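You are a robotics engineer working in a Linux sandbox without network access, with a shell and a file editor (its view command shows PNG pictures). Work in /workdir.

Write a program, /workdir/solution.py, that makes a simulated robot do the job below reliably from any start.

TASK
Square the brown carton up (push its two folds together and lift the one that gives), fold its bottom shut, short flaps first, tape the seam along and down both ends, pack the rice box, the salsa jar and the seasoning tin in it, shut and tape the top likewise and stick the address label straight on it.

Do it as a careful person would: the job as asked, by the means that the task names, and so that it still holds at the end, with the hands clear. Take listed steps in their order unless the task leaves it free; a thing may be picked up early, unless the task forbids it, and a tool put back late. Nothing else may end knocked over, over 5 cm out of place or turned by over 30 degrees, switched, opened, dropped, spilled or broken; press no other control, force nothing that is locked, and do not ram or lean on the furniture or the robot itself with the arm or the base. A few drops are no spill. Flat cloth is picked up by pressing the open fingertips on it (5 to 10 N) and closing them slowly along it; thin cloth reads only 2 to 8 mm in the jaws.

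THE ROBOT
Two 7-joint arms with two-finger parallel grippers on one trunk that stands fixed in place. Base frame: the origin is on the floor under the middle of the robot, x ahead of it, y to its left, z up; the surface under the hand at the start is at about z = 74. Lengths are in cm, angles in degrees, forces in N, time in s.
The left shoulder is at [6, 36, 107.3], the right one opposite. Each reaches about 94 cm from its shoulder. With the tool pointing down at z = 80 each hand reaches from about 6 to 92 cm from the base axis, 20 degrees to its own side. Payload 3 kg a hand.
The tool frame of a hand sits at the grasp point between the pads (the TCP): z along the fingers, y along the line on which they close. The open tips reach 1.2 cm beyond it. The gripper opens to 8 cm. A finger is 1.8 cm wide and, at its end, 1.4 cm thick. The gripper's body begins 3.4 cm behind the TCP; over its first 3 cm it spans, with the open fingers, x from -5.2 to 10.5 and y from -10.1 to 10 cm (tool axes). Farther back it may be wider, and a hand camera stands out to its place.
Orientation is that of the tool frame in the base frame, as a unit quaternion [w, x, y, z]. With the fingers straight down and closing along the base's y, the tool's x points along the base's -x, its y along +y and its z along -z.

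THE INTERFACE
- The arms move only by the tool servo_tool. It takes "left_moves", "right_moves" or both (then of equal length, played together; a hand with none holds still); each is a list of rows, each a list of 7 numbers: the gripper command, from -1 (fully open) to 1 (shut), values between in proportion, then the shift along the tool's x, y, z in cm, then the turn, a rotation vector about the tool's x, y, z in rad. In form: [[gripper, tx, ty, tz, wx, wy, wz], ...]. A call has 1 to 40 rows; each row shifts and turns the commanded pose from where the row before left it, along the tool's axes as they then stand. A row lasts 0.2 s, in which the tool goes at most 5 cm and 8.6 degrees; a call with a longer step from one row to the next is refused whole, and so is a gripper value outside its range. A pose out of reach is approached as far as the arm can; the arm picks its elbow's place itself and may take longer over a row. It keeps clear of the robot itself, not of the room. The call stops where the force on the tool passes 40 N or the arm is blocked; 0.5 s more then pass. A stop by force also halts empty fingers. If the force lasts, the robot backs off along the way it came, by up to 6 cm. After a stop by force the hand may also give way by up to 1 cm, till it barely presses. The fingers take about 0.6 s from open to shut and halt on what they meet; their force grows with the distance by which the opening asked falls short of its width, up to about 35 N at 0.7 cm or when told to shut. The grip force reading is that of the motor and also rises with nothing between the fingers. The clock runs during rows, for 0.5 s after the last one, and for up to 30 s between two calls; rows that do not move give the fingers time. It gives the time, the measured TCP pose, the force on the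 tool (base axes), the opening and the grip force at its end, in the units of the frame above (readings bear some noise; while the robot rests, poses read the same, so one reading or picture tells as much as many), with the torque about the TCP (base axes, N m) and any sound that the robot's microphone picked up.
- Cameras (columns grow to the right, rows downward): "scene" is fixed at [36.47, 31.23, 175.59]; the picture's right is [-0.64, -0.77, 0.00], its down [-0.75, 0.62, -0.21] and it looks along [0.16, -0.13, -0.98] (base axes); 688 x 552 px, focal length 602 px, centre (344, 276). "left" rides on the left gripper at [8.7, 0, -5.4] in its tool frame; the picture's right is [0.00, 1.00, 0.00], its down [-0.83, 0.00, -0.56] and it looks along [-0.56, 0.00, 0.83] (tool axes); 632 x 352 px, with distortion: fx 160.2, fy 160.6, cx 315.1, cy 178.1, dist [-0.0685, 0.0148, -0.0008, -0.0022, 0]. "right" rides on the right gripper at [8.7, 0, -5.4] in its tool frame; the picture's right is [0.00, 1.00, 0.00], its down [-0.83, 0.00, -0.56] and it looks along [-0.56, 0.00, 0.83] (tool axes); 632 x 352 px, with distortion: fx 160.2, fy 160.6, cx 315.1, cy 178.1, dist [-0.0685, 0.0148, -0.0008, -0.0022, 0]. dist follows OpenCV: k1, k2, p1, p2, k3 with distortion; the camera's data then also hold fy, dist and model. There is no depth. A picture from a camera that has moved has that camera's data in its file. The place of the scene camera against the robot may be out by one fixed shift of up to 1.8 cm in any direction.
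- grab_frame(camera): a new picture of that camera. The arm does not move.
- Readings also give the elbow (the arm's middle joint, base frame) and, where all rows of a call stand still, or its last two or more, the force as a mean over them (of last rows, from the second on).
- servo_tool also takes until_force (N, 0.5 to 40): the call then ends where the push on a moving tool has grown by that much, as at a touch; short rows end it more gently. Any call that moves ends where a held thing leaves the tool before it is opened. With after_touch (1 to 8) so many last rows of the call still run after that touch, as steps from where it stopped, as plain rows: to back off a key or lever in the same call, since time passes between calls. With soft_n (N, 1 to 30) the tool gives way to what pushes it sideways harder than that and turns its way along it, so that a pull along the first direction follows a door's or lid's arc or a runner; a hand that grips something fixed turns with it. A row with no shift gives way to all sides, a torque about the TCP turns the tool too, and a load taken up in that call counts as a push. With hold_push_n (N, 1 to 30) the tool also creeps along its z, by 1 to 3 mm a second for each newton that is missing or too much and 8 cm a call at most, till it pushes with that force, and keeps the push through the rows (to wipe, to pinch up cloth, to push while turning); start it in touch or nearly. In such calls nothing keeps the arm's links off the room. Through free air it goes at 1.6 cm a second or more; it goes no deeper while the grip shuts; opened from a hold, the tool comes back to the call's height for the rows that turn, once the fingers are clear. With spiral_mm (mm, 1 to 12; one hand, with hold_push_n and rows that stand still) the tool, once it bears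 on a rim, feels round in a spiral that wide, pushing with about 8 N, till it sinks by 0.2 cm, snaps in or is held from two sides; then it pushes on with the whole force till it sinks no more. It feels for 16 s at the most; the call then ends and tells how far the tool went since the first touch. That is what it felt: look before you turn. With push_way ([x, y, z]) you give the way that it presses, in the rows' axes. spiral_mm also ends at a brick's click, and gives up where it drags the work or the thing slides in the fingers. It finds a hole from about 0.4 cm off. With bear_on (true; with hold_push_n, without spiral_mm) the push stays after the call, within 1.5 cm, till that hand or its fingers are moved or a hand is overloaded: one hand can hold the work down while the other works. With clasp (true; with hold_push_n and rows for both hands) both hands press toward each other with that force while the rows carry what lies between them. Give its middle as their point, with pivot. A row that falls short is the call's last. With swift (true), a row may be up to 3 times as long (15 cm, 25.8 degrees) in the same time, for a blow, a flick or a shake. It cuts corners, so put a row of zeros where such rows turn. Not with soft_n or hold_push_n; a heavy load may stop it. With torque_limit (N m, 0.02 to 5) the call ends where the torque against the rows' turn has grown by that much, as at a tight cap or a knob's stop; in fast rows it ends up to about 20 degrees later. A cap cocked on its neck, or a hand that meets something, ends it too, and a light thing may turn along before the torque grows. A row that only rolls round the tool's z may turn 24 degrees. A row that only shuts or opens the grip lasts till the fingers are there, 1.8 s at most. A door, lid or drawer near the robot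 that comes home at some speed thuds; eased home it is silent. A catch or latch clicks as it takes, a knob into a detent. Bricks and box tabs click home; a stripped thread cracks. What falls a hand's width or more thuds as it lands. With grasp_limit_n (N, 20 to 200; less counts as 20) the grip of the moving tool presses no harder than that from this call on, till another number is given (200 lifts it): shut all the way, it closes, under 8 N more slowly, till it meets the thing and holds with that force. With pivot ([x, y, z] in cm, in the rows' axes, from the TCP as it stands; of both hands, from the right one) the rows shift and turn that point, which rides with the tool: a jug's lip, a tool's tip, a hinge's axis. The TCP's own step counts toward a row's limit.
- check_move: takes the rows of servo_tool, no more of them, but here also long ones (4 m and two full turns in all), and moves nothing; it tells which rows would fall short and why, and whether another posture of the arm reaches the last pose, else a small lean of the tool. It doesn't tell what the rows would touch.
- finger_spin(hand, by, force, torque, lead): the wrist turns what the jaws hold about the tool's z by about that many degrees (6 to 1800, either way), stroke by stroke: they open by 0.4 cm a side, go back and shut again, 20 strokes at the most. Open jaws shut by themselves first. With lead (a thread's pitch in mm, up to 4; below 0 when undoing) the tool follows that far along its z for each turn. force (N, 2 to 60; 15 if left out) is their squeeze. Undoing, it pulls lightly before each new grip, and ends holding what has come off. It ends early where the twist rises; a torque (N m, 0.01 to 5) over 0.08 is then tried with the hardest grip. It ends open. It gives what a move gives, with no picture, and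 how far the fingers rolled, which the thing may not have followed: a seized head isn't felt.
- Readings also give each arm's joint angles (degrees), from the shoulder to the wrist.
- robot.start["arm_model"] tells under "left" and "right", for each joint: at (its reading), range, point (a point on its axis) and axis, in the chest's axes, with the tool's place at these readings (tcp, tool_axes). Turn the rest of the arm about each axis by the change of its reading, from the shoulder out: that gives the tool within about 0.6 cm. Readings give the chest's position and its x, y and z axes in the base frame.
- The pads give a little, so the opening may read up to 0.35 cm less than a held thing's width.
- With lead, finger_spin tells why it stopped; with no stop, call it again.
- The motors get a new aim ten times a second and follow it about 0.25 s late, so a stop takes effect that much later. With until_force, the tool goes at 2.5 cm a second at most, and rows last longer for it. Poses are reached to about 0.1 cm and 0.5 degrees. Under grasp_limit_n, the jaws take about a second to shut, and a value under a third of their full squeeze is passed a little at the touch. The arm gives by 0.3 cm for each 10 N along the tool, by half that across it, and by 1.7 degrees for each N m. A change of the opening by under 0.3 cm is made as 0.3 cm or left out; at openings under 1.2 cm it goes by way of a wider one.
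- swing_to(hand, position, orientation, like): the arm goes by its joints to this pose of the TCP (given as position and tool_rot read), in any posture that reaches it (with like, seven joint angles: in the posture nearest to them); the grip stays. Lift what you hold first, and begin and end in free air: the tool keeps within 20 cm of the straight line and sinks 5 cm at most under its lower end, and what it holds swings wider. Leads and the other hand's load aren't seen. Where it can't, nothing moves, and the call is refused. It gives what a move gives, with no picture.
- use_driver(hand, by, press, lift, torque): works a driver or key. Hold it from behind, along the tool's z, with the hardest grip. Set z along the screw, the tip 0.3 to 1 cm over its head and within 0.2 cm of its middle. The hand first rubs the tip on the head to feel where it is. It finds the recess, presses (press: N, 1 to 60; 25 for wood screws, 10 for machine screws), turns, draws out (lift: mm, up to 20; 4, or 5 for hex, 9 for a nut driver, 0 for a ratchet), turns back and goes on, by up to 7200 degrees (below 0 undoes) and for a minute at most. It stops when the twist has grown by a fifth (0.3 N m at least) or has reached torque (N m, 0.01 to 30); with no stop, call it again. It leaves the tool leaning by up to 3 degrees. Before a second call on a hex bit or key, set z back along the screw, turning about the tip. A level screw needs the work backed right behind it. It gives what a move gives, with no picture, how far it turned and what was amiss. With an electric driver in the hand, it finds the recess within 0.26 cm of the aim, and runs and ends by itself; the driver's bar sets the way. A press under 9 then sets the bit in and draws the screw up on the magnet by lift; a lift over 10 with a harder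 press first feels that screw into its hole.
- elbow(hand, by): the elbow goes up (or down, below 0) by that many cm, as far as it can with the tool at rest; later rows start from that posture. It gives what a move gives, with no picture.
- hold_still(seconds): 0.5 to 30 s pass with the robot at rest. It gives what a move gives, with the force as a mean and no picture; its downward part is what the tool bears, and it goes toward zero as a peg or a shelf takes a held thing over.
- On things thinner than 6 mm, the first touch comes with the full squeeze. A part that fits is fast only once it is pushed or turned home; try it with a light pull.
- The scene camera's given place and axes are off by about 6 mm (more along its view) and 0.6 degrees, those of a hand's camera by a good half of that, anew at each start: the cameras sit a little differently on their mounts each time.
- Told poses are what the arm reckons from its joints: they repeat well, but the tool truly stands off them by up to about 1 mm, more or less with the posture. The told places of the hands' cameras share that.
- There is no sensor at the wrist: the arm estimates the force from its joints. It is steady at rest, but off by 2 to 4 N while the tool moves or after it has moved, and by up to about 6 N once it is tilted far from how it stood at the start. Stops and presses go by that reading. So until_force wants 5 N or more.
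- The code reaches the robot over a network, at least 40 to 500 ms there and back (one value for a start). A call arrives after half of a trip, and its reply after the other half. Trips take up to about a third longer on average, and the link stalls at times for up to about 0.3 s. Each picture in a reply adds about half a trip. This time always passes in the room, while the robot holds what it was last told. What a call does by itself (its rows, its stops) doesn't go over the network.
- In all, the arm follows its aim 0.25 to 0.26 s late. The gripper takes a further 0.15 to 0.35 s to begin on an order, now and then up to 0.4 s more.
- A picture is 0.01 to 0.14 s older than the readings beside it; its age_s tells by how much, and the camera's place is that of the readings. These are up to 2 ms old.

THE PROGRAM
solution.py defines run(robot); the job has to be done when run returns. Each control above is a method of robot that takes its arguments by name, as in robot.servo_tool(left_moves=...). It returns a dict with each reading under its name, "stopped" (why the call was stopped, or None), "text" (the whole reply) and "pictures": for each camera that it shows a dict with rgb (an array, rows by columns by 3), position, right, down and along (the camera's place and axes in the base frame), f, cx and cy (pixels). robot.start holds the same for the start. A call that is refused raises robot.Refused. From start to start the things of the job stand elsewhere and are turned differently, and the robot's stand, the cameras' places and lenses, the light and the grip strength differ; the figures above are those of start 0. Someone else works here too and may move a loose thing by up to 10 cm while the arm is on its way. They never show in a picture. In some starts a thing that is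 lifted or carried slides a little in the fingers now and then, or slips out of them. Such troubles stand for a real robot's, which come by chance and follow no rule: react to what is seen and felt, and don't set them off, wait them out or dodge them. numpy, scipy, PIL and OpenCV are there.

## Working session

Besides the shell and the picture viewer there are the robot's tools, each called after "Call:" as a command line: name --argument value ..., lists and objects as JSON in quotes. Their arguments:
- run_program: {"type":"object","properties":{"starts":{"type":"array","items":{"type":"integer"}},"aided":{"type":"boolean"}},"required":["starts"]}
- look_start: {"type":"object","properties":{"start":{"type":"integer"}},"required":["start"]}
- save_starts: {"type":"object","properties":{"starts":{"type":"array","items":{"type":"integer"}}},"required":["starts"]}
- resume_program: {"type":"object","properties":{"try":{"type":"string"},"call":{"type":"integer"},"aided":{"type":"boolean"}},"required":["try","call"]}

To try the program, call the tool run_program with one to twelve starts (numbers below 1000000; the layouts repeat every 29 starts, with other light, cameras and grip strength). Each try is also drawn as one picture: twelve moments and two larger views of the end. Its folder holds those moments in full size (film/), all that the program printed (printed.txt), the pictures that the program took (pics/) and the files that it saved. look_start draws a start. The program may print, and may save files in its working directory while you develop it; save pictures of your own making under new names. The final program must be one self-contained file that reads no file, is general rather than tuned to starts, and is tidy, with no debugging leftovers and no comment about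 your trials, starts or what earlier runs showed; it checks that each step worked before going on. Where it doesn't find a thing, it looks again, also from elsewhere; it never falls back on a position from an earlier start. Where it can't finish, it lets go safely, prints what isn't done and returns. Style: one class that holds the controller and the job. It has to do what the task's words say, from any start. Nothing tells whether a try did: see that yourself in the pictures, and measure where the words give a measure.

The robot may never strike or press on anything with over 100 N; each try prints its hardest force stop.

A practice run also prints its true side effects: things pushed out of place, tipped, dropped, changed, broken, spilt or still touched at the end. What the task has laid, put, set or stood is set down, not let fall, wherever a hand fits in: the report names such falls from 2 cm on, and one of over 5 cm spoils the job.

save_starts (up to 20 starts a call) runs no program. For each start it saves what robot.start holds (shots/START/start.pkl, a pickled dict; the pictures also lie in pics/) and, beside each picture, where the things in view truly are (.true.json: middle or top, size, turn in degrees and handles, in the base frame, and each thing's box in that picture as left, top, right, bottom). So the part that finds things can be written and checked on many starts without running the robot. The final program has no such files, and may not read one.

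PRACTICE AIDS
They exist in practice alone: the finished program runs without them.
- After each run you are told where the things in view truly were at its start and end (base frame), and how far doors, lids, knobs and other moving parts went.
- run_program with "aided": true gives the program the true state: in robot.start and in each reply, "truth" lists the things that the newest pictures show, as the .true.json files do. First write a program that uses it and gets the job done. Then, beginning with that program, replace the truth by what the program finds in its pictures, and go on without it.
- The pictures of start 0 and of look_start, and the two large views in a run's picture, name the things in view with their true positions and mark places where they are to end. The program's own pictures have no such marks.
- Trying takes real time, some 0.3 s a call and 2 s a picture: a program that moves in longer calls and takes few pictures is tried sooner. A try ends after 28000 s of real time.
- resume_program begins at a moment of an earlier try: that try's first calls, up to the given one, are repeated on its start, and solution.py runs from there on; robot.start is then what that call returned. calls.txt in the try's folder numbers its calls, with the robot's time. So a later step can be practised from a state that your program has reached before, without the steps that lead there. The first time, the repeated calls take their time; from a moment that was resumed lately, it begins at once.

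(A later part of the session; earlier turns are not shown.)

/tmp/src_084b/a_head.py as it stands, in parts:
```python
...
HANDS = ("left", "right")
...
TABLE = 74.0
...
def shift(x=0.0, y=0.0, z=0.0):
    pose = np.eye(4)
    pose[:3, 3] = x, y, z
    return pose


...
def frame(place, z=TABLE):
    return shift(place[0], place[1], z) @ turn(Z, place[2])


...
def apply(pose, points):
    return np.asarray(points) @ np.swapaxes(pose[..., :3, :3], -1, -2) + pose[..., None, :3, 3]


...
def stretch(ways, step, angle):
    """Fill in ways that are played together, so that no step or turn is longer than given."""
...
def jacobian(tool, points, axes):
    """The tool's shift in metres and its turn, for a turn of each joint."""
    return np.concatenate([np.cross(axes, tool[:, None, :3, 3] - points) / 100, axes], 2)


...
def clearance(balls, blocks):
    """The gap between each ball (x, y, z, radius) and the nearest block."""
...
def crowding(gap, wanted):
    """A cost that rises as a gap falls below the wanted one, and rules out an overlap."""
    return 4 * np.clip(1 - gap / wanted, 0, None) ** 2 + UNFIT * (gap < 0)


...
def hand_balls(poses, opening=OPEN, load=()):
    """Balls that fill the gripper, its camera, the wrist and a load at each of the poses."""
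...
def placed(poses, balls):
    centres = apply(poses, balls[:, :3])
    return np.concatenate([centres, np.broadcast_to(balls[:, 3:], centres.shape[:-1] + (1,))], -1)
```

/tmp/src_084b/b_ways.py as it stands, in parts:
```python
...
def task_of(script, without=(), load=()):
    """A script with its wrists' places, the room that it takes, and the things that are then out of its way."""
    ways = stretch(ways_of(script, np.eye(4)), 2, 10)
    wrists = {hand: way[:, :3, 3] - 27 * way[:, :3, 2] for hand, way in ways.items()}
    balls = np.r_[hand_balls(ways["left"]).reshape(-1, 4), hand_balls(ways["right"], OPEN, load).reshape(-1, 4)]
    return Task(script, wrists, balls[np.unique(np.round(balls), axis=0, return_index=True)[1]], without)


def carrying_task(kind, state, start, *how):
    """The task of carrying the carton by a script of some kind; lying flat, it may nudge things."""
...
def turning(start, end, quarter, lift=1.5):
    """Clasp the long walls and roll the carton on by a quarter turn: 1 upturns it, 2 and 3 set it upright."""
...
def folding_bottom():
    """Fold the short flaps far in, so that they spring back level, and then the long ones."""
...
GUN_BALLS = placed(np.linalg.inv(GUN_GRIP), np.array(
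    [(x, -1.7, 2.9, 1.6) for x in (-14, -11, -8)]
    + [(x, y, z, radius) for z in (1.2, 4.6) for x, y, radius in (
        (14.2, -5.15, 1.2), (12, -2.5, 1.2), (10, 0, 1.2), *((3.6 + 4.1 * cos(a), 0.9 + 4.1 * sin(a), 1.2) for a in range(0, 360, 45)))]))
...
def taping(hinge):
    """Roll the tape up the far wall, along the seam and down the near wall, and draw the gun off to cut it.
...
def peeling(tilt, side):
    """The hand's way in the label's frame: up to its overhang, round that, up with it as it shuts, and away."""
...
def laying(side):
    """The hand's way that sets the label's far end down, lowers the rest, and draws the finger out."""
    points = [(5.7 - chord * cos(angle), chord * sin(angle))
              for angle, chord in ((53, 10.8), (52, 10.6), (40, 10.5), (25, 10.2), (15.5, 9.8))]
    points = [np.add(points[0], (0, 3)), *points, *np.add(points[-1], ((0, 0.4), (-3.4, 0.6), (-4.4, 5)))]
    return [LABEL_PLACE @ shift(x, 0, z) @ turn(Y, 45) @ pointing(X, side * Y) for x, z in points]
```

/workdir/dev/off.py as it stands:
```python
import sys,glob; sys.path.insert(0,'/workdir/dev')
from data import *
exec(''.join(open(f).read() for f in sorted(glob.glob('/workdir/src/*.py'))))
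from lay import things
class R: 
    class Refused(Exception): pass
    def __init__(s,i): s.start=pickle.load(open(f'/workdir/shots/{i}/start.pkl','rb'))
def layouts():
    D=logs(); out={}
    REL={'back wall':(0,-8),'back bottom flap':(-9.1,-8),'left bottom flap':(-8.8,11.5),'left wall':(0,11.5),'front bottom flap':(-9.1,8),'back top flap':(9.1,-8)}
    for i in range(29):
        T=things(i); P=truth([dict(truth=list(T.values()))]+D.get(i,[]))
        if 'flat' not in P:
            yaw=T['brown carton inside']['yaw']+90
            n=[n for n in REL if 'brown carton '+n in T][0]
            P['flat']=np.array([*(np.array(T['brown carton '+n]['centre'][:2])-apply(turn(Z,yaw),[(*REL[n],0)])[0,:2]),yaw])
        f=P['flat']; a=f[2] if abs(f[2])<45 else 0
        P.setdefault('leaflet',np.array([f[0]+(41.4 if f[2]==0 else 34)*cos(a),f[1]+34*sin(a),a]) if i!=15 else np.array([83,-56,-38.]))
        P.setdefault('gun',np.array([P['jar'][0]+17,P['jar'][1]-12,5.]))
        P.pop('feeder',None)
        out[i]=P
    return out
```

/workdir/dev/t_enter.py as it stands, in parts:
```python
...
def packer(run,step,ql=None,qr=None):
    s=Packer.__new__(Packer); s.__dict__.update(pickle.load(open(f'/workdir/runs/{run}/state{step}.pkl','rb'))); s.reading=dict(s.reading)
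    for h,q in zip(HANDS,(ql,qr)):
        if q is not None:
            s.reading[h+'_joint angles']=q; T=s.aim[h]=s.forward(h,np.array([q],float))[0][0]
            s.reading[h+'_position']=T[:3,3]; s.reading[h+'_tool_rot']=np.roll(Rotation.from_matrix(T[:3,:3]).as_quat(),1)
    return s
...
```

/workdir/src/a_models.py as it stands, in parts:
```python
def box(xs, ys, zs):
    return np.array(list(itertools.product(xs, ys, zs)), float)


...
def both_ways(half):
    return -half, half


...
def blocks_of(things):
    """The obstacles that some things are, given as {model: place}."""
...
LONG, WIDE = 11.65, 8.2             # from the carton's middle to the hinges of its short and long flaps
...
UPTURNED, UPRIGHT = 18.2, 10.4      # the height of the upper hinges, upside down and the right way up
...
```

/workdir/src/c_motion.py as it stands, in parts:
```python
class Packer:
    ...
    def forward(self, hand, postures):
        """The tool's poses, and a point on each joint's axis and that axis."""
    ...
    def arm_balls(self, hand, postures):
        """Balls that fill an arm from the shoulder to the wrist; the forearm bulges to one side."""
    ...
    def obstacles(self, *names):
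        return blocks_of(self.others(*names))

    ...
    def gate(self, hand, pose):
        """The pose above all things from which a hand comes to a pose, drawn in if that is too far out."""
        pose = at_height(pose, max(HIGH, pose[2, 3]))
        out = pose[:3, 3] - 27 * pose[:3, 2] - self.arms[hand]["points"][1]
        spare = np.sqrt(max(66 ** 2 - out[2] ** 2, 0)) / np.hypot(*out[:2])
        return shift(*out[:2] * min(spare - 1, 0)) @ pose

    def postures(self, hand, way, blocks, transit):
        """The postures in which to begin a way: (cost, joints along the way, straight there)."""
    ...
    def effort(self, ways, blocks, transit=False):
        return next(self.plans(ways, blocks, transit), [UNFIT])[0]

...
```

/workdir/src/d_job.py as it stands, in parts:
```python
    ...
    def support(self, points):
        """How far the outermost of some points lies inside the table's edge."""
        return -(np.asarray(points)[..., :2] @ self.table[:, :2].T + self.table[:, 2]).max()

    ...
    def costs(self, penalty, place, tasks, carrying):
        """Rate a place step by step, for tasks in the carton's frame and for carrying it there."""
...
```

```bash
cd /workdir; cat src/a_models.py
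```

```text
def box(xs, ys, zs):
    return np.array(list(itertools.product(xs, ys, zs)), float)


def drum(x, y, radius, zs):
    return np.array([(x + radius * cos(a), y + radius * sin(a), z) for a in range(0, 360, 15) for z in zs])


def both_ways(half):
    return -half, half


def bounds(name):
    points = np.concatenate([points for _, points in MODELS[name]])
    return points.min(0), points.max(0)


def lattice(low, high):
    """Small balls that fill a box."""
    points = box(*(np.linspace(a, b, 2 + int((b - a) / 3)) for a, b in zip(low, high)))
    return np.c_[points, np.zeros(len(points))]


def blocks_of(things):
    """The obstacles that some things are, given as {model: place}."""
    blocks = []
    for name, place in things.items():
        if name == "leaflet":
            blocks += [block(frame(place) @ LEAFLET, (0, -21.5, -20), (25, 21.5, 31))]
        elif name == "jar":
            blocks += [block(frame(place) @ turn(Z, a), (-2.7, -1.5, -5), (2.7, 1.5, 7)) for a in (0, 60, 120)]
        else:
            blocks += [block(frame(place), points.min(0) - 5 * Z * (points[:, 2].min() < 2), points.max(0))
                       for _, points in MODELS[name]]
    return blocks


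def carton(hinge, short, long):
    """The standing carton, with its upper flaps folded in by these angles."""
    parts = [box(both_ways(LONG + SKIN), both_ways(WIDE + SKIN), (0, hinge + SKIN))]
    for side in (1, -1):
        parts.append(np.concatenate([box((side * (LONG - out * sin(short)),), both_ways(WIDE - 0.3),
                                         (hinge - 0.35 + out * cos(short),)) for out in (0, FLAP)]))
        parts.append(np.concatenate([box(both_ways(LONG - 0.2), (side * (WIDE - out * sin(long)),),
                                         (hinge + out * cos(long),)) for out in (0, FLAP)]))
    return [("card", part) for part in parts]


LONG, WIDE = 11.65, 8.2             # from the carton's middle to the hinges of its short and long flaps
WALL, FLAP = 10.1, 8.05             # the height of its walls and of its flaps
UPTURNED, UPRIGHT = 18.2, 10.4      # the height of the upper hinges, upside down and the right way up
SKIN = 0.15                         # its outer faces lie this far outside the hinges
PAD_EDGE = [(0.76, 5.0, 0.95), (0.76, 5.0, -0.44), (-0.98, 5.0, -0.44)]     # of the open finger at +y
RIM = 0.8
LEAFLET = shift(-9.6) @ turn(Y, 34)     # the leaflet leans back from its lower edge
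SHEET = apply(LEAFLET, box((0,), both_ways(21), (0, 30)))

# Hue (or None), saturation and brightness of each colour, where the table's grey has brightness 1.
COLOURS = {"brown": ((15, 38), (0.24, 0.9), (0.2, 9)), "card": ((15, 46), (0.2, 1.1), (-0.1, 9)),
           "yellow": ((35, 55), (0.45, 2), (0.3, 9)), "cream": ((24, 55), (0.15, 0.6), (1.3, 9)),
           "gold": ((33, 58), (0.28, 2), (0.3, 9)), "red": ((-18, 14), (0.36, 2), (0.2, 9)),
           "orange": ((16, 36), (0.45, 2), (0.3, 9)), "green": ((85, 175), (0.22, 2), (-1, 9)),
           "white": (None, (-1, 0.25), (1.25, 9)), "silver": (None, (-1, 0.28), (1.15, 999)),
           "pale": (None, (-1, 0.35), (0.4, 9)),
           "slate": ((170, 280), (0.05, 0.6), (-1, 0.75)), "dark": (None, (-1, 0.45), (-1, 0.5))}

# A model is a list of convex parts, each in front of those before it, with the colours that it may show.
MODELS = {
    "flat": [("brown", box(both_ways(13.1), both_ways(19.5), (0.3, 0.9)))],
    "tall": [("card", box(both_ways(13.1), both_ways(WIDE + SKIN), (0, 2 * (LONG + SKIN))))],
    "tube": carton(UPTURNED, 0, 0), "bottom folded": carton(UPTURNED, 90, 46),
    "bottom taped": carton(UPTURNED, 90, 90),
    "on its side": [("card", box((-13.1, 5.3), both_ways(WIDE + SKIN), (0, 2 * (LONG + SKIN))))],
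    "open": carton(UPRIGHT, 0, 0), "spread": carton(UPRIGHT, -41, -19),
    "top folded": carton(UPRIGHT, 60, 46), "top taped": carton(UPRIGHT, 90, 90),
    "rice": [("yellow cream", box(both_ways(5.25), both_ways(2.0), (0, 7.2)))],
    "jar": [("red pale", drum(0, 0, 2.7, (0, 5.8))), ("gold pale", drum(0, 0, 2.6, (6.0, 7.0)))],
    "tin": [("green pale", box(both_ways(2.8), both_ways(1.7), (0, 7.0))),
            ("silver", box(both_ways(2.8), both_ways(1.7), (7.0, 7.4)))],
    "rice lying": [("yellow cream white", box(both_ways(5.25), both_ways(3.6), (0, 4)))],
    "jar lying": [(colours, drum(2.7, 0, 2.7, xs)[:, ::-1]) for colours, xs in (
        ("red", (-3.5, 2.3)), ("white cream red pale", (-2.6, 0.9)), ("gold pale", (2.5, 3.5)))],
    "tin lying": [("green", box((-3.7, 3.3), both_ways(2.8), (0, 3.4))),
                  ("white green pale", box((-0.8, 3.1), both_ways(2.4), (3.4,)))],
    "tin on edge": [("green white pale", box(both_ways(3.7), both_ways(1.7), (0, 5.6))),
                    ("green", box(both_ways(3.3), both_ways(1.7), (5.6,)))],
    "gun": [("red", box((-15.2, -2.4), (-2.8, -0.6), (1.3, 4.5))),
            ("orange dark", np.r_[drum(14.2, -5.15, 1.1, (0.9, 5.3)), box((6.0,), (2.0,), (0.9, 5.3))]),
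            ("orange", drum(3.6, 0.9, 5.3, (0.9, 5.4))), ("red", drum(3.6, 0.9, 3.8, (5.5,)))],
    "label": [("slate dark", box((-3.3, 8.5), both_ways(6.0), (0, 7.4))),
              ("white", box(both_ways(5.7), both_ways(3.8), (7.5,)))],
    "stuck label": [("white", box(both_ways(5.7), both_ways(3.8), (UPRIGHT + SKIN,)))],
    "leaflet": [(colour, apply(LEAFLET, box((0,), ys, zs))) for colour, ys, zs in (
        ("white", both_ways(21), (0, 10)), ("brown", (-4.4, 4.4), (2.3, 7.8)), ("brown", (-18.5, -9), (1.2, 8.2)))],
}
GOODS = "rice", "jar", "tin"
THINGS = "leaflet", "gun", "label", *GOODS
SEEN, FAIRLY_SEEN, WELL_SEEN = 0.1, 0.25, 0.4       # the merits of fits, up to one that leaves no doubt
YAWS = {"jar": (0,), "flat": range(0, 180, 15), "rice": range(0, 180, 20), "tin": range(0, 180, 30),
        "leaflet": range(-75, 76, 15)}
GLANCES = np.array([(0, 0), (-5, 22), (-5, -22), (10, 0)])      # where else to look from
```

View /workdir/runs/085_start53/film/10_868s.png

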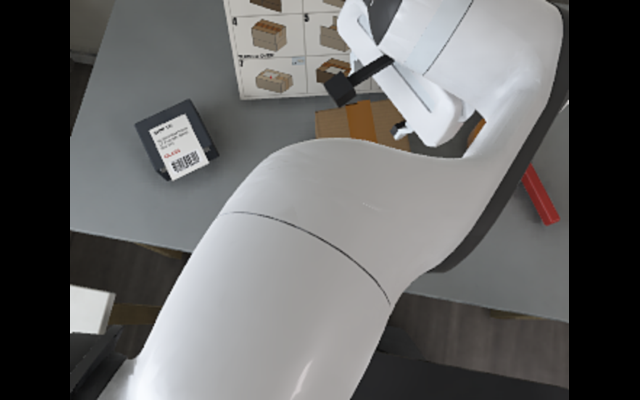

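```bash
cd /workdir; cat > /tmp/a.py <<'E'
from t_enter import *
s=packer('085_start53',15)
print(s.places)
h='left'
way=frame(s.places['label'])@peeling(53,1)
W=stretch({h:[s.gate(h,way[0]),*way]},6,14)[h]
B=s.obstacles('label')
for c,k,st in s.postures(h,W,B,False)[:4]:
    print(round(c,1)); print(k.round().astype(int)[[0,-10,-8,-7,-6,-1]])
for q in ([-69,-85,52,163,65,60,-111],[-84,-82,112,160,131,43,-129],[-74,-75,107,166,124,39,-125]):
    q=np.array([q],float)
    print(np.linalg.svd(jacobian(*s.forward(h,q)),compute_uv=False)[:,-1], s.forward(h,q)[0][0][:3,3])
    b=s.arm_balls(h,q)[0]; print(b.round(0).tolist()); print(np.linalg.norm((b[2]-b[8])[:3])-18.3)
for hand,tilt,side in itertools.product(HANDS,(37,45,53),(1,-1)):
    way=frame(s.places['label'])@peeling(tilt,side)
    print(hand,tilt,side,crowding(clearance(hand_balls(way), B).min(), 1.5),s.effort({hand:way},B),s.effort({hand:frame(s.places['carton'])@laying(side)},s.obstacles('carton')))
E
dev/py /tmp/a.py
```

```text
{'carton': array([49.49, 15.04, 19.23]), 'label': array([46.82, 51.13, 37.78]), 'leaflet': array([76.16, 25.5 , 14.28]), 'gun': array([ 58.27, -12.96,  32.52])}
1.9
[[ 118   77 -131  164   58   52 -106]
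 [ 118   60 -103  171   91   27 -118]
 [ 100   58  -77  164  127   24 -141]
 [  89   65  -68  157  135   30 -145]
 [  88   65  -70  157  133   30 -145]
 [  94   54  -95  156   97   27 -133]]
3.8
[[ -75  -92   54  162   70   68 -114]
 [ -66  -90   86  172  101   56 -115]
 [ -69  -87  109  169  125   49 -118]
 [ -79  -91  115  162  133   50 -122]
 [ -80  -92  114  161  132   51 -122]
 [ -89  -94   87  159  108   63 -124]]
8.0
[[ -80  -99   54  162   74   76 -116]
 [ -67  -97   88  172  103   63 -113]
 [ -67  -93  112  169  126   55 -114]
 [ -75  -97  117  162  134   55 -117]
 [ -77  -98  115  162  133   56 -118]
 [ -89  -99   87  159  110   67 -122]]
[0.16] [ 40.92  46.25 112.44]
[[10.0, 45.0, 106.0, 8.0], [6.0, 36.0, 107.0, 8.0], [2.0, 25.0, 108.0, 8.0], [-3.0, 14.0, 109.0, 8.0], [4.0, 3.0, 111.0, 6.0], [-2.0, 6.0, 119.0, 6.0], [12.0, 10.0, 121.0, 6.0], [19.0, 15.0, 123.0, 6.0], [27.0, 17.0, 124.0, 4.0], [31.0, 21.0, 125.0, 4.0], [33.0, 28.0, 125.0, 5.0], [28.0, 32.0, 124.0, 5.0], [33.0, 40.0, 126.0, 5.0], [29.0, 37.0, 131.0, 5.0]]
12.391381861711977
[0.16] [43.47 48.86 83.96]
[[7.0, 46.0, 106.0, 8.0], [6.0, 36.0, 107.0, 8.0], [5.0, 24.0, 109.0, 8.0], [3.0, 12.0, 111.0, 8.0], [8.0, 3.0, 104.0, 6.0], [12.0, 4.0, 113.0, 6.0], [22.0, 10.0, 103.0, 6.0], [28.0, 16.0, 102.0, 6.0], [35.0, 20.0, 103.0, 4.0], [38.0, 24.0, 101.0, 4.0], [39.0, 31.0, 99.0, 5.0], [33.0, 33.0, 96.0, 5.0], [35.0, 42.0, 97.0, 5.0], [32.0, 40.0, 103.0, 5.0]]
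12.525571714161806
[0.13] [41.19 45.81 86.74]
[[9.0, 45.0, 105.0, 8.0], [6.0, 36.0, 107.0, 8.0], [3.0, 25.0, 110.0, 8.0], [-0.0, 14.0, 114.0, 8.0], [3.0, 3.0, 109.0, 6.0], [7.0, 5.0, 118.0, 6.0], [17.0, 9.0, 108.0, 6.0], [23.0, 14.0, 106.0, 6.0], [31.0, 17.0, 106.0, 4.0], [34.0, 22.0, 104.0, 4.0], [36.0, 28.0, 102.0, 5.0], [30.0, 31.0, 99.0, 5.0], [33.0, 40.0, 100.0, 5.0], [30.0, 37.0, 106.0, 5.0]]
10.921673014611216
left 37 1 0.0 20.0 1.2312196328862308
left 37 -1 0.0 20.0 1.49410422946708
left 45 1 0.0 3.2129260935770523 1.2312196328862308
left 45 -1 0.0 3.3603801324652007 1.49410422946708
left 53 1 0.0 1.8765685820638278 1.2312196328862308
left 53 -1 0.0 1.9889542109898528 1.49410422946708
right 37 1 0.0 20.0 0.06314166802448198
right 37 -1 0.0 20.0 0.07109119175094487
right 45 1 0.0 20.0 0.06314166802448198
right 45 -1 0.0 20.0 0.07109119175094487
right 53 1 0.0 20.0 0.06314166802448198
right 53 -1 0.0 20.0 0.07109119175094487
```

```bash
cd /workdir; cat > /tmp/a.py <<'E'
from t_enter import *
np.set_printoptions(precision=1,suppress=True,linewidth=170)
for run in ('085_start52','085_start55'):
    s=packer(run,2)
    print(run,s.places,s.table.round(2).tolist())
    start=s.places['carton']
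    tape = task_of(sum(taping(UPTURNED), []), ["gun"], GUN_BALLS)
    onward = task_of(turning(np.zeros(3), np.zeros(3), 2))
    tasks=[onward, task_of(folding_bottom()), tape]
    for end in ((60,10,0),(56,10,0),(56,14,0),(58,14,-6),(54,6,0)):
        end=np.array(end,float)
        print(end,s.support(apply(frame(end), box(both_ways(LONG), both_ways(WIDE), (0,)))),np.array(list(s.costs(0,end,tasks,partial(carrying_task,turning,s.state,start,end,1)))))
    t=carrying_task(turning,s.state,start,end,1)
    for n in s.places:
        if n!='carton': print(n,clearance(placed(shift(z=TABLE),t.balls),blocks_of({n:s.places[n]})).min())
E
dev/py /tmp/a.py; grep -h "stuck label" runs/08[45]*/log.txt | awk '{print $0}' | sed 's/  */ /g' | cut -c1-120 | head -70
```

```text
085_start52 {'carton': array([60.6, 14.5, -3.2]), 'leaflet': array([ 99.2,   6.6, -10.7]), 'gun': array([ 67.2, -26.4,  12. ]), 'label': array([81.7, 38.3, 11.9]), 'rice': array([68.9, 39. , 47.3]), 'tin': array([ 55.1,  38.2, -78.2]), 'jar': array([ 77.8, -12.3,   0. ])} [[-1.0, 0.0, 20.0], [-0.96, -0.27, 42.11], [-1.0, 0.05, 46.26], [-0.87, 0.48, 26.61], [0.98, 0.21, -96.59], [0.99, -0.13, -86.26], [0.1, -1.0, -37.33], [-0.1, 0.99, -36.58], [0.9, -0.43, -87.57], [0.98, -0.18, -87.06], [0.76, -0.65, -82.2], [-0.23, 0.97, -27.34], [-0.19, 0.98, -29.79], [0.34, -0.94, -55.61], [0.57, -0.82, -71.3]]
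[60. 10.  0.] 1.2065902895109133 [1.9 0.  3.  0.  1.4 0.2 0.5]
[56. 10.  0.] -2.789243123541759 [ 0.9  0.   3.   0.  29.6  0.1  0.2]
[56. 14.  0.] -2.9717680126168418 [ 0.   0.1  3.   0.  30.   0.1  0.2]
[58. 14. -6.] -1.0756038856728125 [ 0.4  3.   3.   0.  30.   0.4  0.2]
[54.  6.  0.] -4.604634940993002 [ 9.6  3.   3.   0.  30.   0.1  0.1]
leaflet 12.968181338523081
gun 5.799999999999989
label 10.354584646663467
rice 1.9538536414841747
tin 0.22848210217581766
jar 8.184383756211687
085_start55 {'carton': array([61.1, 19.5, -9.7]), 'leaflet': array([92.3, 14.3, -2.6]), 'gun': array([ 64.1, -20.8,   1.5]), 'label': array([59.5, 47. , -8.7]), 'rice': array([47.9, 52.8, 95.1]), 'jar': array([39.5, -5. ,  0. ]), 'tin': array([  39.8,  -18.3, -132.9])} [[-1.0, -0.01, 33.48], [0.01, -1.0, -50.6], [1.0, 0.01, -79.28], [-0.01, 1.0, -57.87]]
[60. 10.  0.] 7.488165183734935 [ 1.9  3.  33.9  0.   1.4  0.2  0.5]
[56. 10.  0.] 10.881704668813597 [ 0.9  3.  33.9  0.  29.5  0.1  0.2]
[56. 14.  0.] 10.913505488130575 [ 0.   3.  33.9  0.  30.   0.1  0.2]
[58. 14. -6.] 8.673051290433662 [ 0.4  0.  33.9  0.  30.   0.4  0.2]
[54.  6.  0.] 8.849967056252218 [ 9.6  3.  33.9  0.  30.   0.1  0.1]
leaflet 6.384369080856935
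gun 4.773738495514916
label -1.2980063210603248
rice 8.542203220208215
jar 0.9127648861395992
tin 9.101074779214283
[699 t1212] stuck label [50.9 17.6 11.9] 0.73 ([50.8, 17.6, 84.5], -78.0, 0, [84.5, 84.5]) [50.8, 17.7, 84.3]
[704 t1217] stuck label [50.6 17.6 12.5] 0.74 ([50.8, 17.6, 84.5], -78.0, 0, [84.5, 84.5]) [50.8, 17.7, 84.3]
[708 t1219] stuck label [50.6 17.6 12.7] 0.75 ([50.8, 17.6, 84.5], -78.0, 0, [84.5, 84.5]) [50.8, 17.7, 84.3]
[771 t1300] stuck label [50.6 17.6 11.9] 0.75 ([50.8, 17.6, 84.5], -78.0, 0, [84.5, 84.5]) [50.8, 17.7, 84.3]
[443 t933] stuck label [63. 15.5 5.3] 0.87 ([63.1, 15.4, 84.5], -84.0, 0, [84.4, 84.5]) [62.9, 15.6, 84.3]
[448 t939] stuck label [63. 15.3 5.3] 0.82 ([63.1, 15.4, 84.5], -84.0, 0, [84.4, 84.5]) [62.9, 15.6, 84.3]
[452 t942] stuck label [63.1 15.3 5.3] 0.82 ([63.1, 15.4, 84.5], -84.0, 0, [84.4, 84.5]) [62.9, 15.6, 84.3]
[524 t1048] stuck label [63.1 15.3 4.9] 0.82 ([63.1, 15.4, 84.5], -84.0, 0, [84.5, 84.5]) [62.9, 15.6, 84.3]
[598 t1242] stuck label [51.2 17.5 12.9] 0.77 ([51.4, 17.3, 84.5], -78.0, 0, [84.5, 84.5]) [51.1, 17.3, 84.3]
[603 t1248] stuck label [51.3 17.2 12.5] 0.75 ([51.4, 17.3, 84.5], -78.0, 0, [84.5, 84.5]) [51.1, 17.3, 84.3]
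[607 t1251] stuck label [51.3 17.2 12.3] 0.75 ([51.4, 17.3, 84.5], -78.0, 0, [84.5, 84.5]) [51.1, 17.3, 84.3]
[678 t1356] stuck label [51.3 17.2 12. ] 0.74 ([51.4, 17.3, 84.5], -78.0, 0, [84.5, 84.5]) [51.1, 17.3, 84.3]
[467 t890] stuck label [51.3 21.7 10.2] 0.79 ([51.3, 21.8, 84.5], -80.0, 0, [84.5, 84.6]) [50.7, 22.0, 84.3]
[472 t895] stuck label [51.2 21.9 10.6] 0.79 ([51.3, 21.8, 84.5], -80.0, 0, [84.5, 84.6]) [50.7, 22.0, 84.3]
[476 t898] stuck label [51.2 21.9 10. ] 0.78 ([51.3, 21.8, 84.5], -80.0, 0, [84.5, 84.6]) [50.7, 22.0, 84.3]
[541 t986] stuck label [51.2 21.8 10.4] 0.79 ([51.3, 21.8, 84.5], -80.0, 0, [84.5, 84.5]) [50.7, 22.0, 84.3]
[463 t870] stuck label [54.2 12.9 -0.1] -0.14 ([41.2, 18.9, 99.6], -70.0, 55, [95.0, 104.2]) [46.2, 21.4, 84.3]
[470 t889] stuck label [46.5 21.3 20.5] 0.77 ([46.8, 21.1, 84.5], -69.0, 2, [84.5, 84.6]) [46.1, 21.4, 84.3]
[475 t895] stuck label [46.7 20.9 20. ] 0.75 ([46.8, 21.1, 84.5], -69.0, 2, [84.5, 84.6]) [46.1, 21.4, 84.3]
[479 t898] stuck label [46.8 21. 20.7] 0.74 ([46.8, 21.1, 84.5], -69.0, 2, [84.5, 84.6]) [46.1, 21.4, 84.3]
[541 t972] stuck label [46.7 20.9 20.4] 0.74 ([46.8, 21.1, 84.5], -69.0, 0, [84.5, 84.5]) [46.1, 21.4, 84.3]
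[442 t929] stuck label [55.8 13.5 6.1] 0.79 ([55.8, 13.6, 84.5], -84.0, 0, [84.5, 84.5]) [55.1, 13.7, 84.3]
[449 t942] stuck label [56. 13.4 5.5] 0.79 ([55.8, 13.6, 84.5], -84.0, 0, [84.5, 84.5]) [55.1, 13.7, 84.3]
[453 t945] stuck label [55.9 13.4 5.9] 0.79 ([55.8, 13.6, 84.5], -84.0, 0, [84.5, 84.5]) [55.1, 13.7, 84.3]
[526 t1045] stuck label [56. 13.4 5.9] 0.79 ([55.8, 13.6, 84.5], -84.0, 0, [84.5, 84.5]) [55.1, 13.7, 84.3]
[472 t881] stuck label [58.2 13.6 4.7] 0.78 ([58.2, 13.5, 84.5], -86.0, 0, [84.5, 84.5]) [57.3, 13.9, 84.3]
[477 t887] stuck label [58.2 13.6 4.1] 0.75 ([58.2, 13.5, 84.5], -86.0, 0, [84.5, 84.5]) [57.3, 13.9, 84.3]
[481 t890] stuck label [58.1 13.6 3.9] 0.75 ([58.2, 13.5, 84.5], -86.0, 0, [84.5, 84.5]) [57.3, 13.9, 84.3]
[556 t984] stuck label [58.2 13.5 4.5] 0.76 ([58.2, 13.5, 84.5], -86.0, 0, [84.5, 84.6]) [57.3, 13.9, 84.3]
[439 t822] stuck label [ 63.9 11.3 -22.4] -0.17 ([54.0, 17.2, 99.6], -87.0, 55, [95.0, 104.2]) [59.5, 18.1, 84.3]
[446 t841] stuck label [59.9 17.6 3. ] 0.80 ([59.9, 17.5, 84.5], -87.0, 0, [84.5, 84.6]) [59.4, 18.1, 84.3]
[451 t846] stuck label [59.9 17.7 3.2] 0.79 ([59.9, 17.5, 84.5], -87.0, 0, [84.5, 84.6]) [59.4, 18.1, 84.3]
[455 t849] stuck label [59.9 17.7 3. ] 0.79 ([59.9, 17.5, 84.5], -87.0, 0, [84.5, 84.6]) [59.4, 18.1, 84.3]
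[530 t946] stuck label [59.9 17.7 3. ] 0.79 ([59.9, 17.5, 84.5], -87.0, 0, [84.5, 84.6]) [59.5, 18.1, 84.3]
[505 t855] stuck label [53. 19.6 13.3] 0.87 ([53.1, 19.4, 84.5], -77.0, 0, [84.5, 84.5]) [52.3, 19.5, 84.3]
[510 t859] stuck label [53.1 19.4 13.1] 0.82 ([53.1, 19.4, 84.5], -77.0, 0, [84.5, 84.5]) [52.3, 19.5, 84.3]
[514 t861] stuck label [53. 19.4 13.5] 0.83 ([53.1, 19.4, 84.5], -77.0, 0, [84.5, 84.5]) [52.3, 19.5, 84.3]
[576 t936] stuck label [53.1 19.4 13.7] 0.82 ([53.1, 19.4, 84.5], -77.0, 0, [84.5, 84.5]) [52.3, 19.5, 84.3]
[418 t802] stuck label [49.6 25.5 18.9] 0.79 ([49.7, 25.4, 84.5], -72.0, 0, [84.5, 84.6]) [48.3, 25.8, 84.3]
[423 t807] stuck label [49.8 25.5 17.6] 0.76 ([49.7, 25.4, 84.5], -72.0, 0, [84.5, 84.6]) [48.3, 25.8, 84.3]
[427 t810] stuck label [49.7 25.5 17.4] 0.75 ([49.7, 25.4, 84.5], -72.0, 0, [84.5, 84.6]) [48.3, 25.8, 84.3]
[490 t896] stuck label [49.8 25.5 17.5] 0.75 ([49.7, 25.4, 84.5], -72.0, 0, [84.5, 84.6]) [48.4, 25.8, 84.3]
[558 t1005] stuck label [51.7 17.5 11.6] 0.73 ([51.5, 17.6, 84.5], -78.0, 0, [84.5, 84.6]) [51.0, 17.7, 84.3]
[563 t1010] stuck label [51.4 17.5 11.4] 0.71 ([51.5, 17.6, 84.5], -78.0, 0, [84.5, 84.6]) [51.0, 17.7, 84.3]
[567 t1012] stuck label [51.4 17.5 11.4] 0.71 ([51.5, 17.6, 84.5], -78.0, 0, [84.5, 84.6]) [51.0, 17.7, 84.3]
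[632 t1095] stuck label [51.4 17.5 11.6] 0.72 ([51.5, 17.6, 84.5], -78.0, 0, [84.5, 84.5]) [51.0, 17.7, 84.3]
[495 t1036] stuck label [ 59.4 -19.5 12.4] 0.77 ([59.5, -19.5, 84.7], -77.0, 1, [84.6, 84.8]) [59.9, -19.8, 84.4]
[501 t1045] stuck label [ 59.2 -19.5 12.2] 0.71 ([59.5, -19.5, 84.7], -77.0, 1, [84.6, 84.8]) [59.9, -19.8, 84.4]
[505 t1048] stuck label [ 59.3 -19.5 12.6] 0.71 ([59.5, -19.5, 84.7], -77.0, 1, [84.6, 84.8]) [59.9, -19.8, 84.4]
[565 t1133] stuck label [ 59.3 -19.6 12.7] 0.73 ([59.5, -19.5, 84.6], -77.0, 2, [84.5, 84.8]) [59.9, -19.8, 84.4]
[484 t906] stuck label [50.7 19.4 12. ] 0.73 ([50.6, 19.3, 84.5], -78.0, 0, [84.5, 84.6]) [50.6, 19.4, 84.3]
[489 t911] stuck label [50.3 19.1 11.8] 0.73 ([50.6, 19.3, 84.5], -78.0, 0, [84.5, 84.6]) [50.6, 19.4, 84.3]
[493 t913] stuck label [50.3 19.2 12.3] 0.75 ([50.6, 19.3, 84.5], -78.0, 0, [84.5, 84.6]) [50.6, 19.4, 84.3]
[566 t1006] stuck label [50.4 19.2 12.3] 0.74 ([50.6, 19.3, 84.5], -78.0, 0, [84.5, 84.5]) [50.6, 19.4, 84.3]
[426 t772] stuck label [53.3 19.6 10.9] 0.85 ([53.4, 19.5, 84.6], -79.0, 1, [84.5, 84.6]) [52.8, 19.5, 84.4]
[431 t778] stuck label [53.2 19.5 11.3] 0.77 ([53.4, 19.5, 84.6], -79.0, 1, [84.5, 84.6]) [52.8, 19.5, 84.4]
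[435 t780] stuck label [53.1 19.5 11.7] 0.78 ([53.4, 19.5, 84.6], -79.0, 1, [84.5, 84.6]) [52.8, 19.5, 84.4]
[497 t859] stuck label [53.2 19.5 11.5] 0.78 ([53.4, 19.5, 84.5], -79.0, 1, [84.5, 84.6]) [52.8, 19.5, 84.3]
[499 t901] stuck label [54.7 25.2 54.3] 0.16 ([43.8, 30.7, 106.2], 8.0, 88, [99.8, 112.5]) [48.1, 19.0, 84.3]
[512 t919] stuck label [52.2 24.5 10.1] 0.21 ([43.5, 30.4, 106.4], 9.0, 90, [100.0, 112.8]) [48.1, 19.0, 84.3]
[516 t922] stuck label [57.9 24.4 -4.9] 0.27 ([43.6, 30.2, 106.4], 9.0, 90, [100.0, 112.8]) [48.1, 19.0, 84.3]
[417 t807] stuck label [53. 17.5 10.9] 0.81 ([53.0, 17.6, 84.5], -79.0, 0, [84.5, 84.5]) [52.7, 17.7, 84.3]
[422 t813] stuck label [52.9 17.6 10.7] 0.80 ([53.0, 17.6, 84.5], -79.0, 0, [84.5, 84.5]) [52.7, 17.7, 84.3]
[426 t816] stuck label [52.9 17.6 10.3] 0.80 ([53.0, 17.6, 84.5], -79.0, 0, [84.5, 84.5]) [52.7, 17.7, 84.3]
[498 t913] stuck label [52.9 17.6 10.3] 0.80 ([53.0, 17.6, 84.5], -79.0, 0, [84.5, 84.5]) [52.7, 17.7, 84.3]
[448 t823] stuck label [59.5 17.4 5.2] 0.85 ([59.6, 17.3, 84.5], -85.0, 0, [84.5, 84.5]) [59.0, 17.3, 84.3]
[453 t828] stuck label [59.5 17.1 5.2] 0.80 ([59.6, 17.3, 84.5], -85.0, 0, [84.5, 84.5]) [59.0, 17.3, 84.3]
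[457 t830] stuck label [59.5 17.1 4.8] 0.80 ([59.6, 17.3, 84.5], -85.0, 0, [84.5, 84.5]) [59.0, 17.3, 84.3]
[528 t918] stuck label [59.5 17.2 5. ] 0.81 ([59.6, 17.3, 84.5], -85.0, 0, [84.5, 84.5]) [59.0, 17.3, 84.3]
[436 t859] stuck label [52.9 17.6 11.6] 0.78 ([52.7, 17.4, 84.5], -78.0, 0, [84.5, 84.6]) [52.9, 17.6, 84.3]
```

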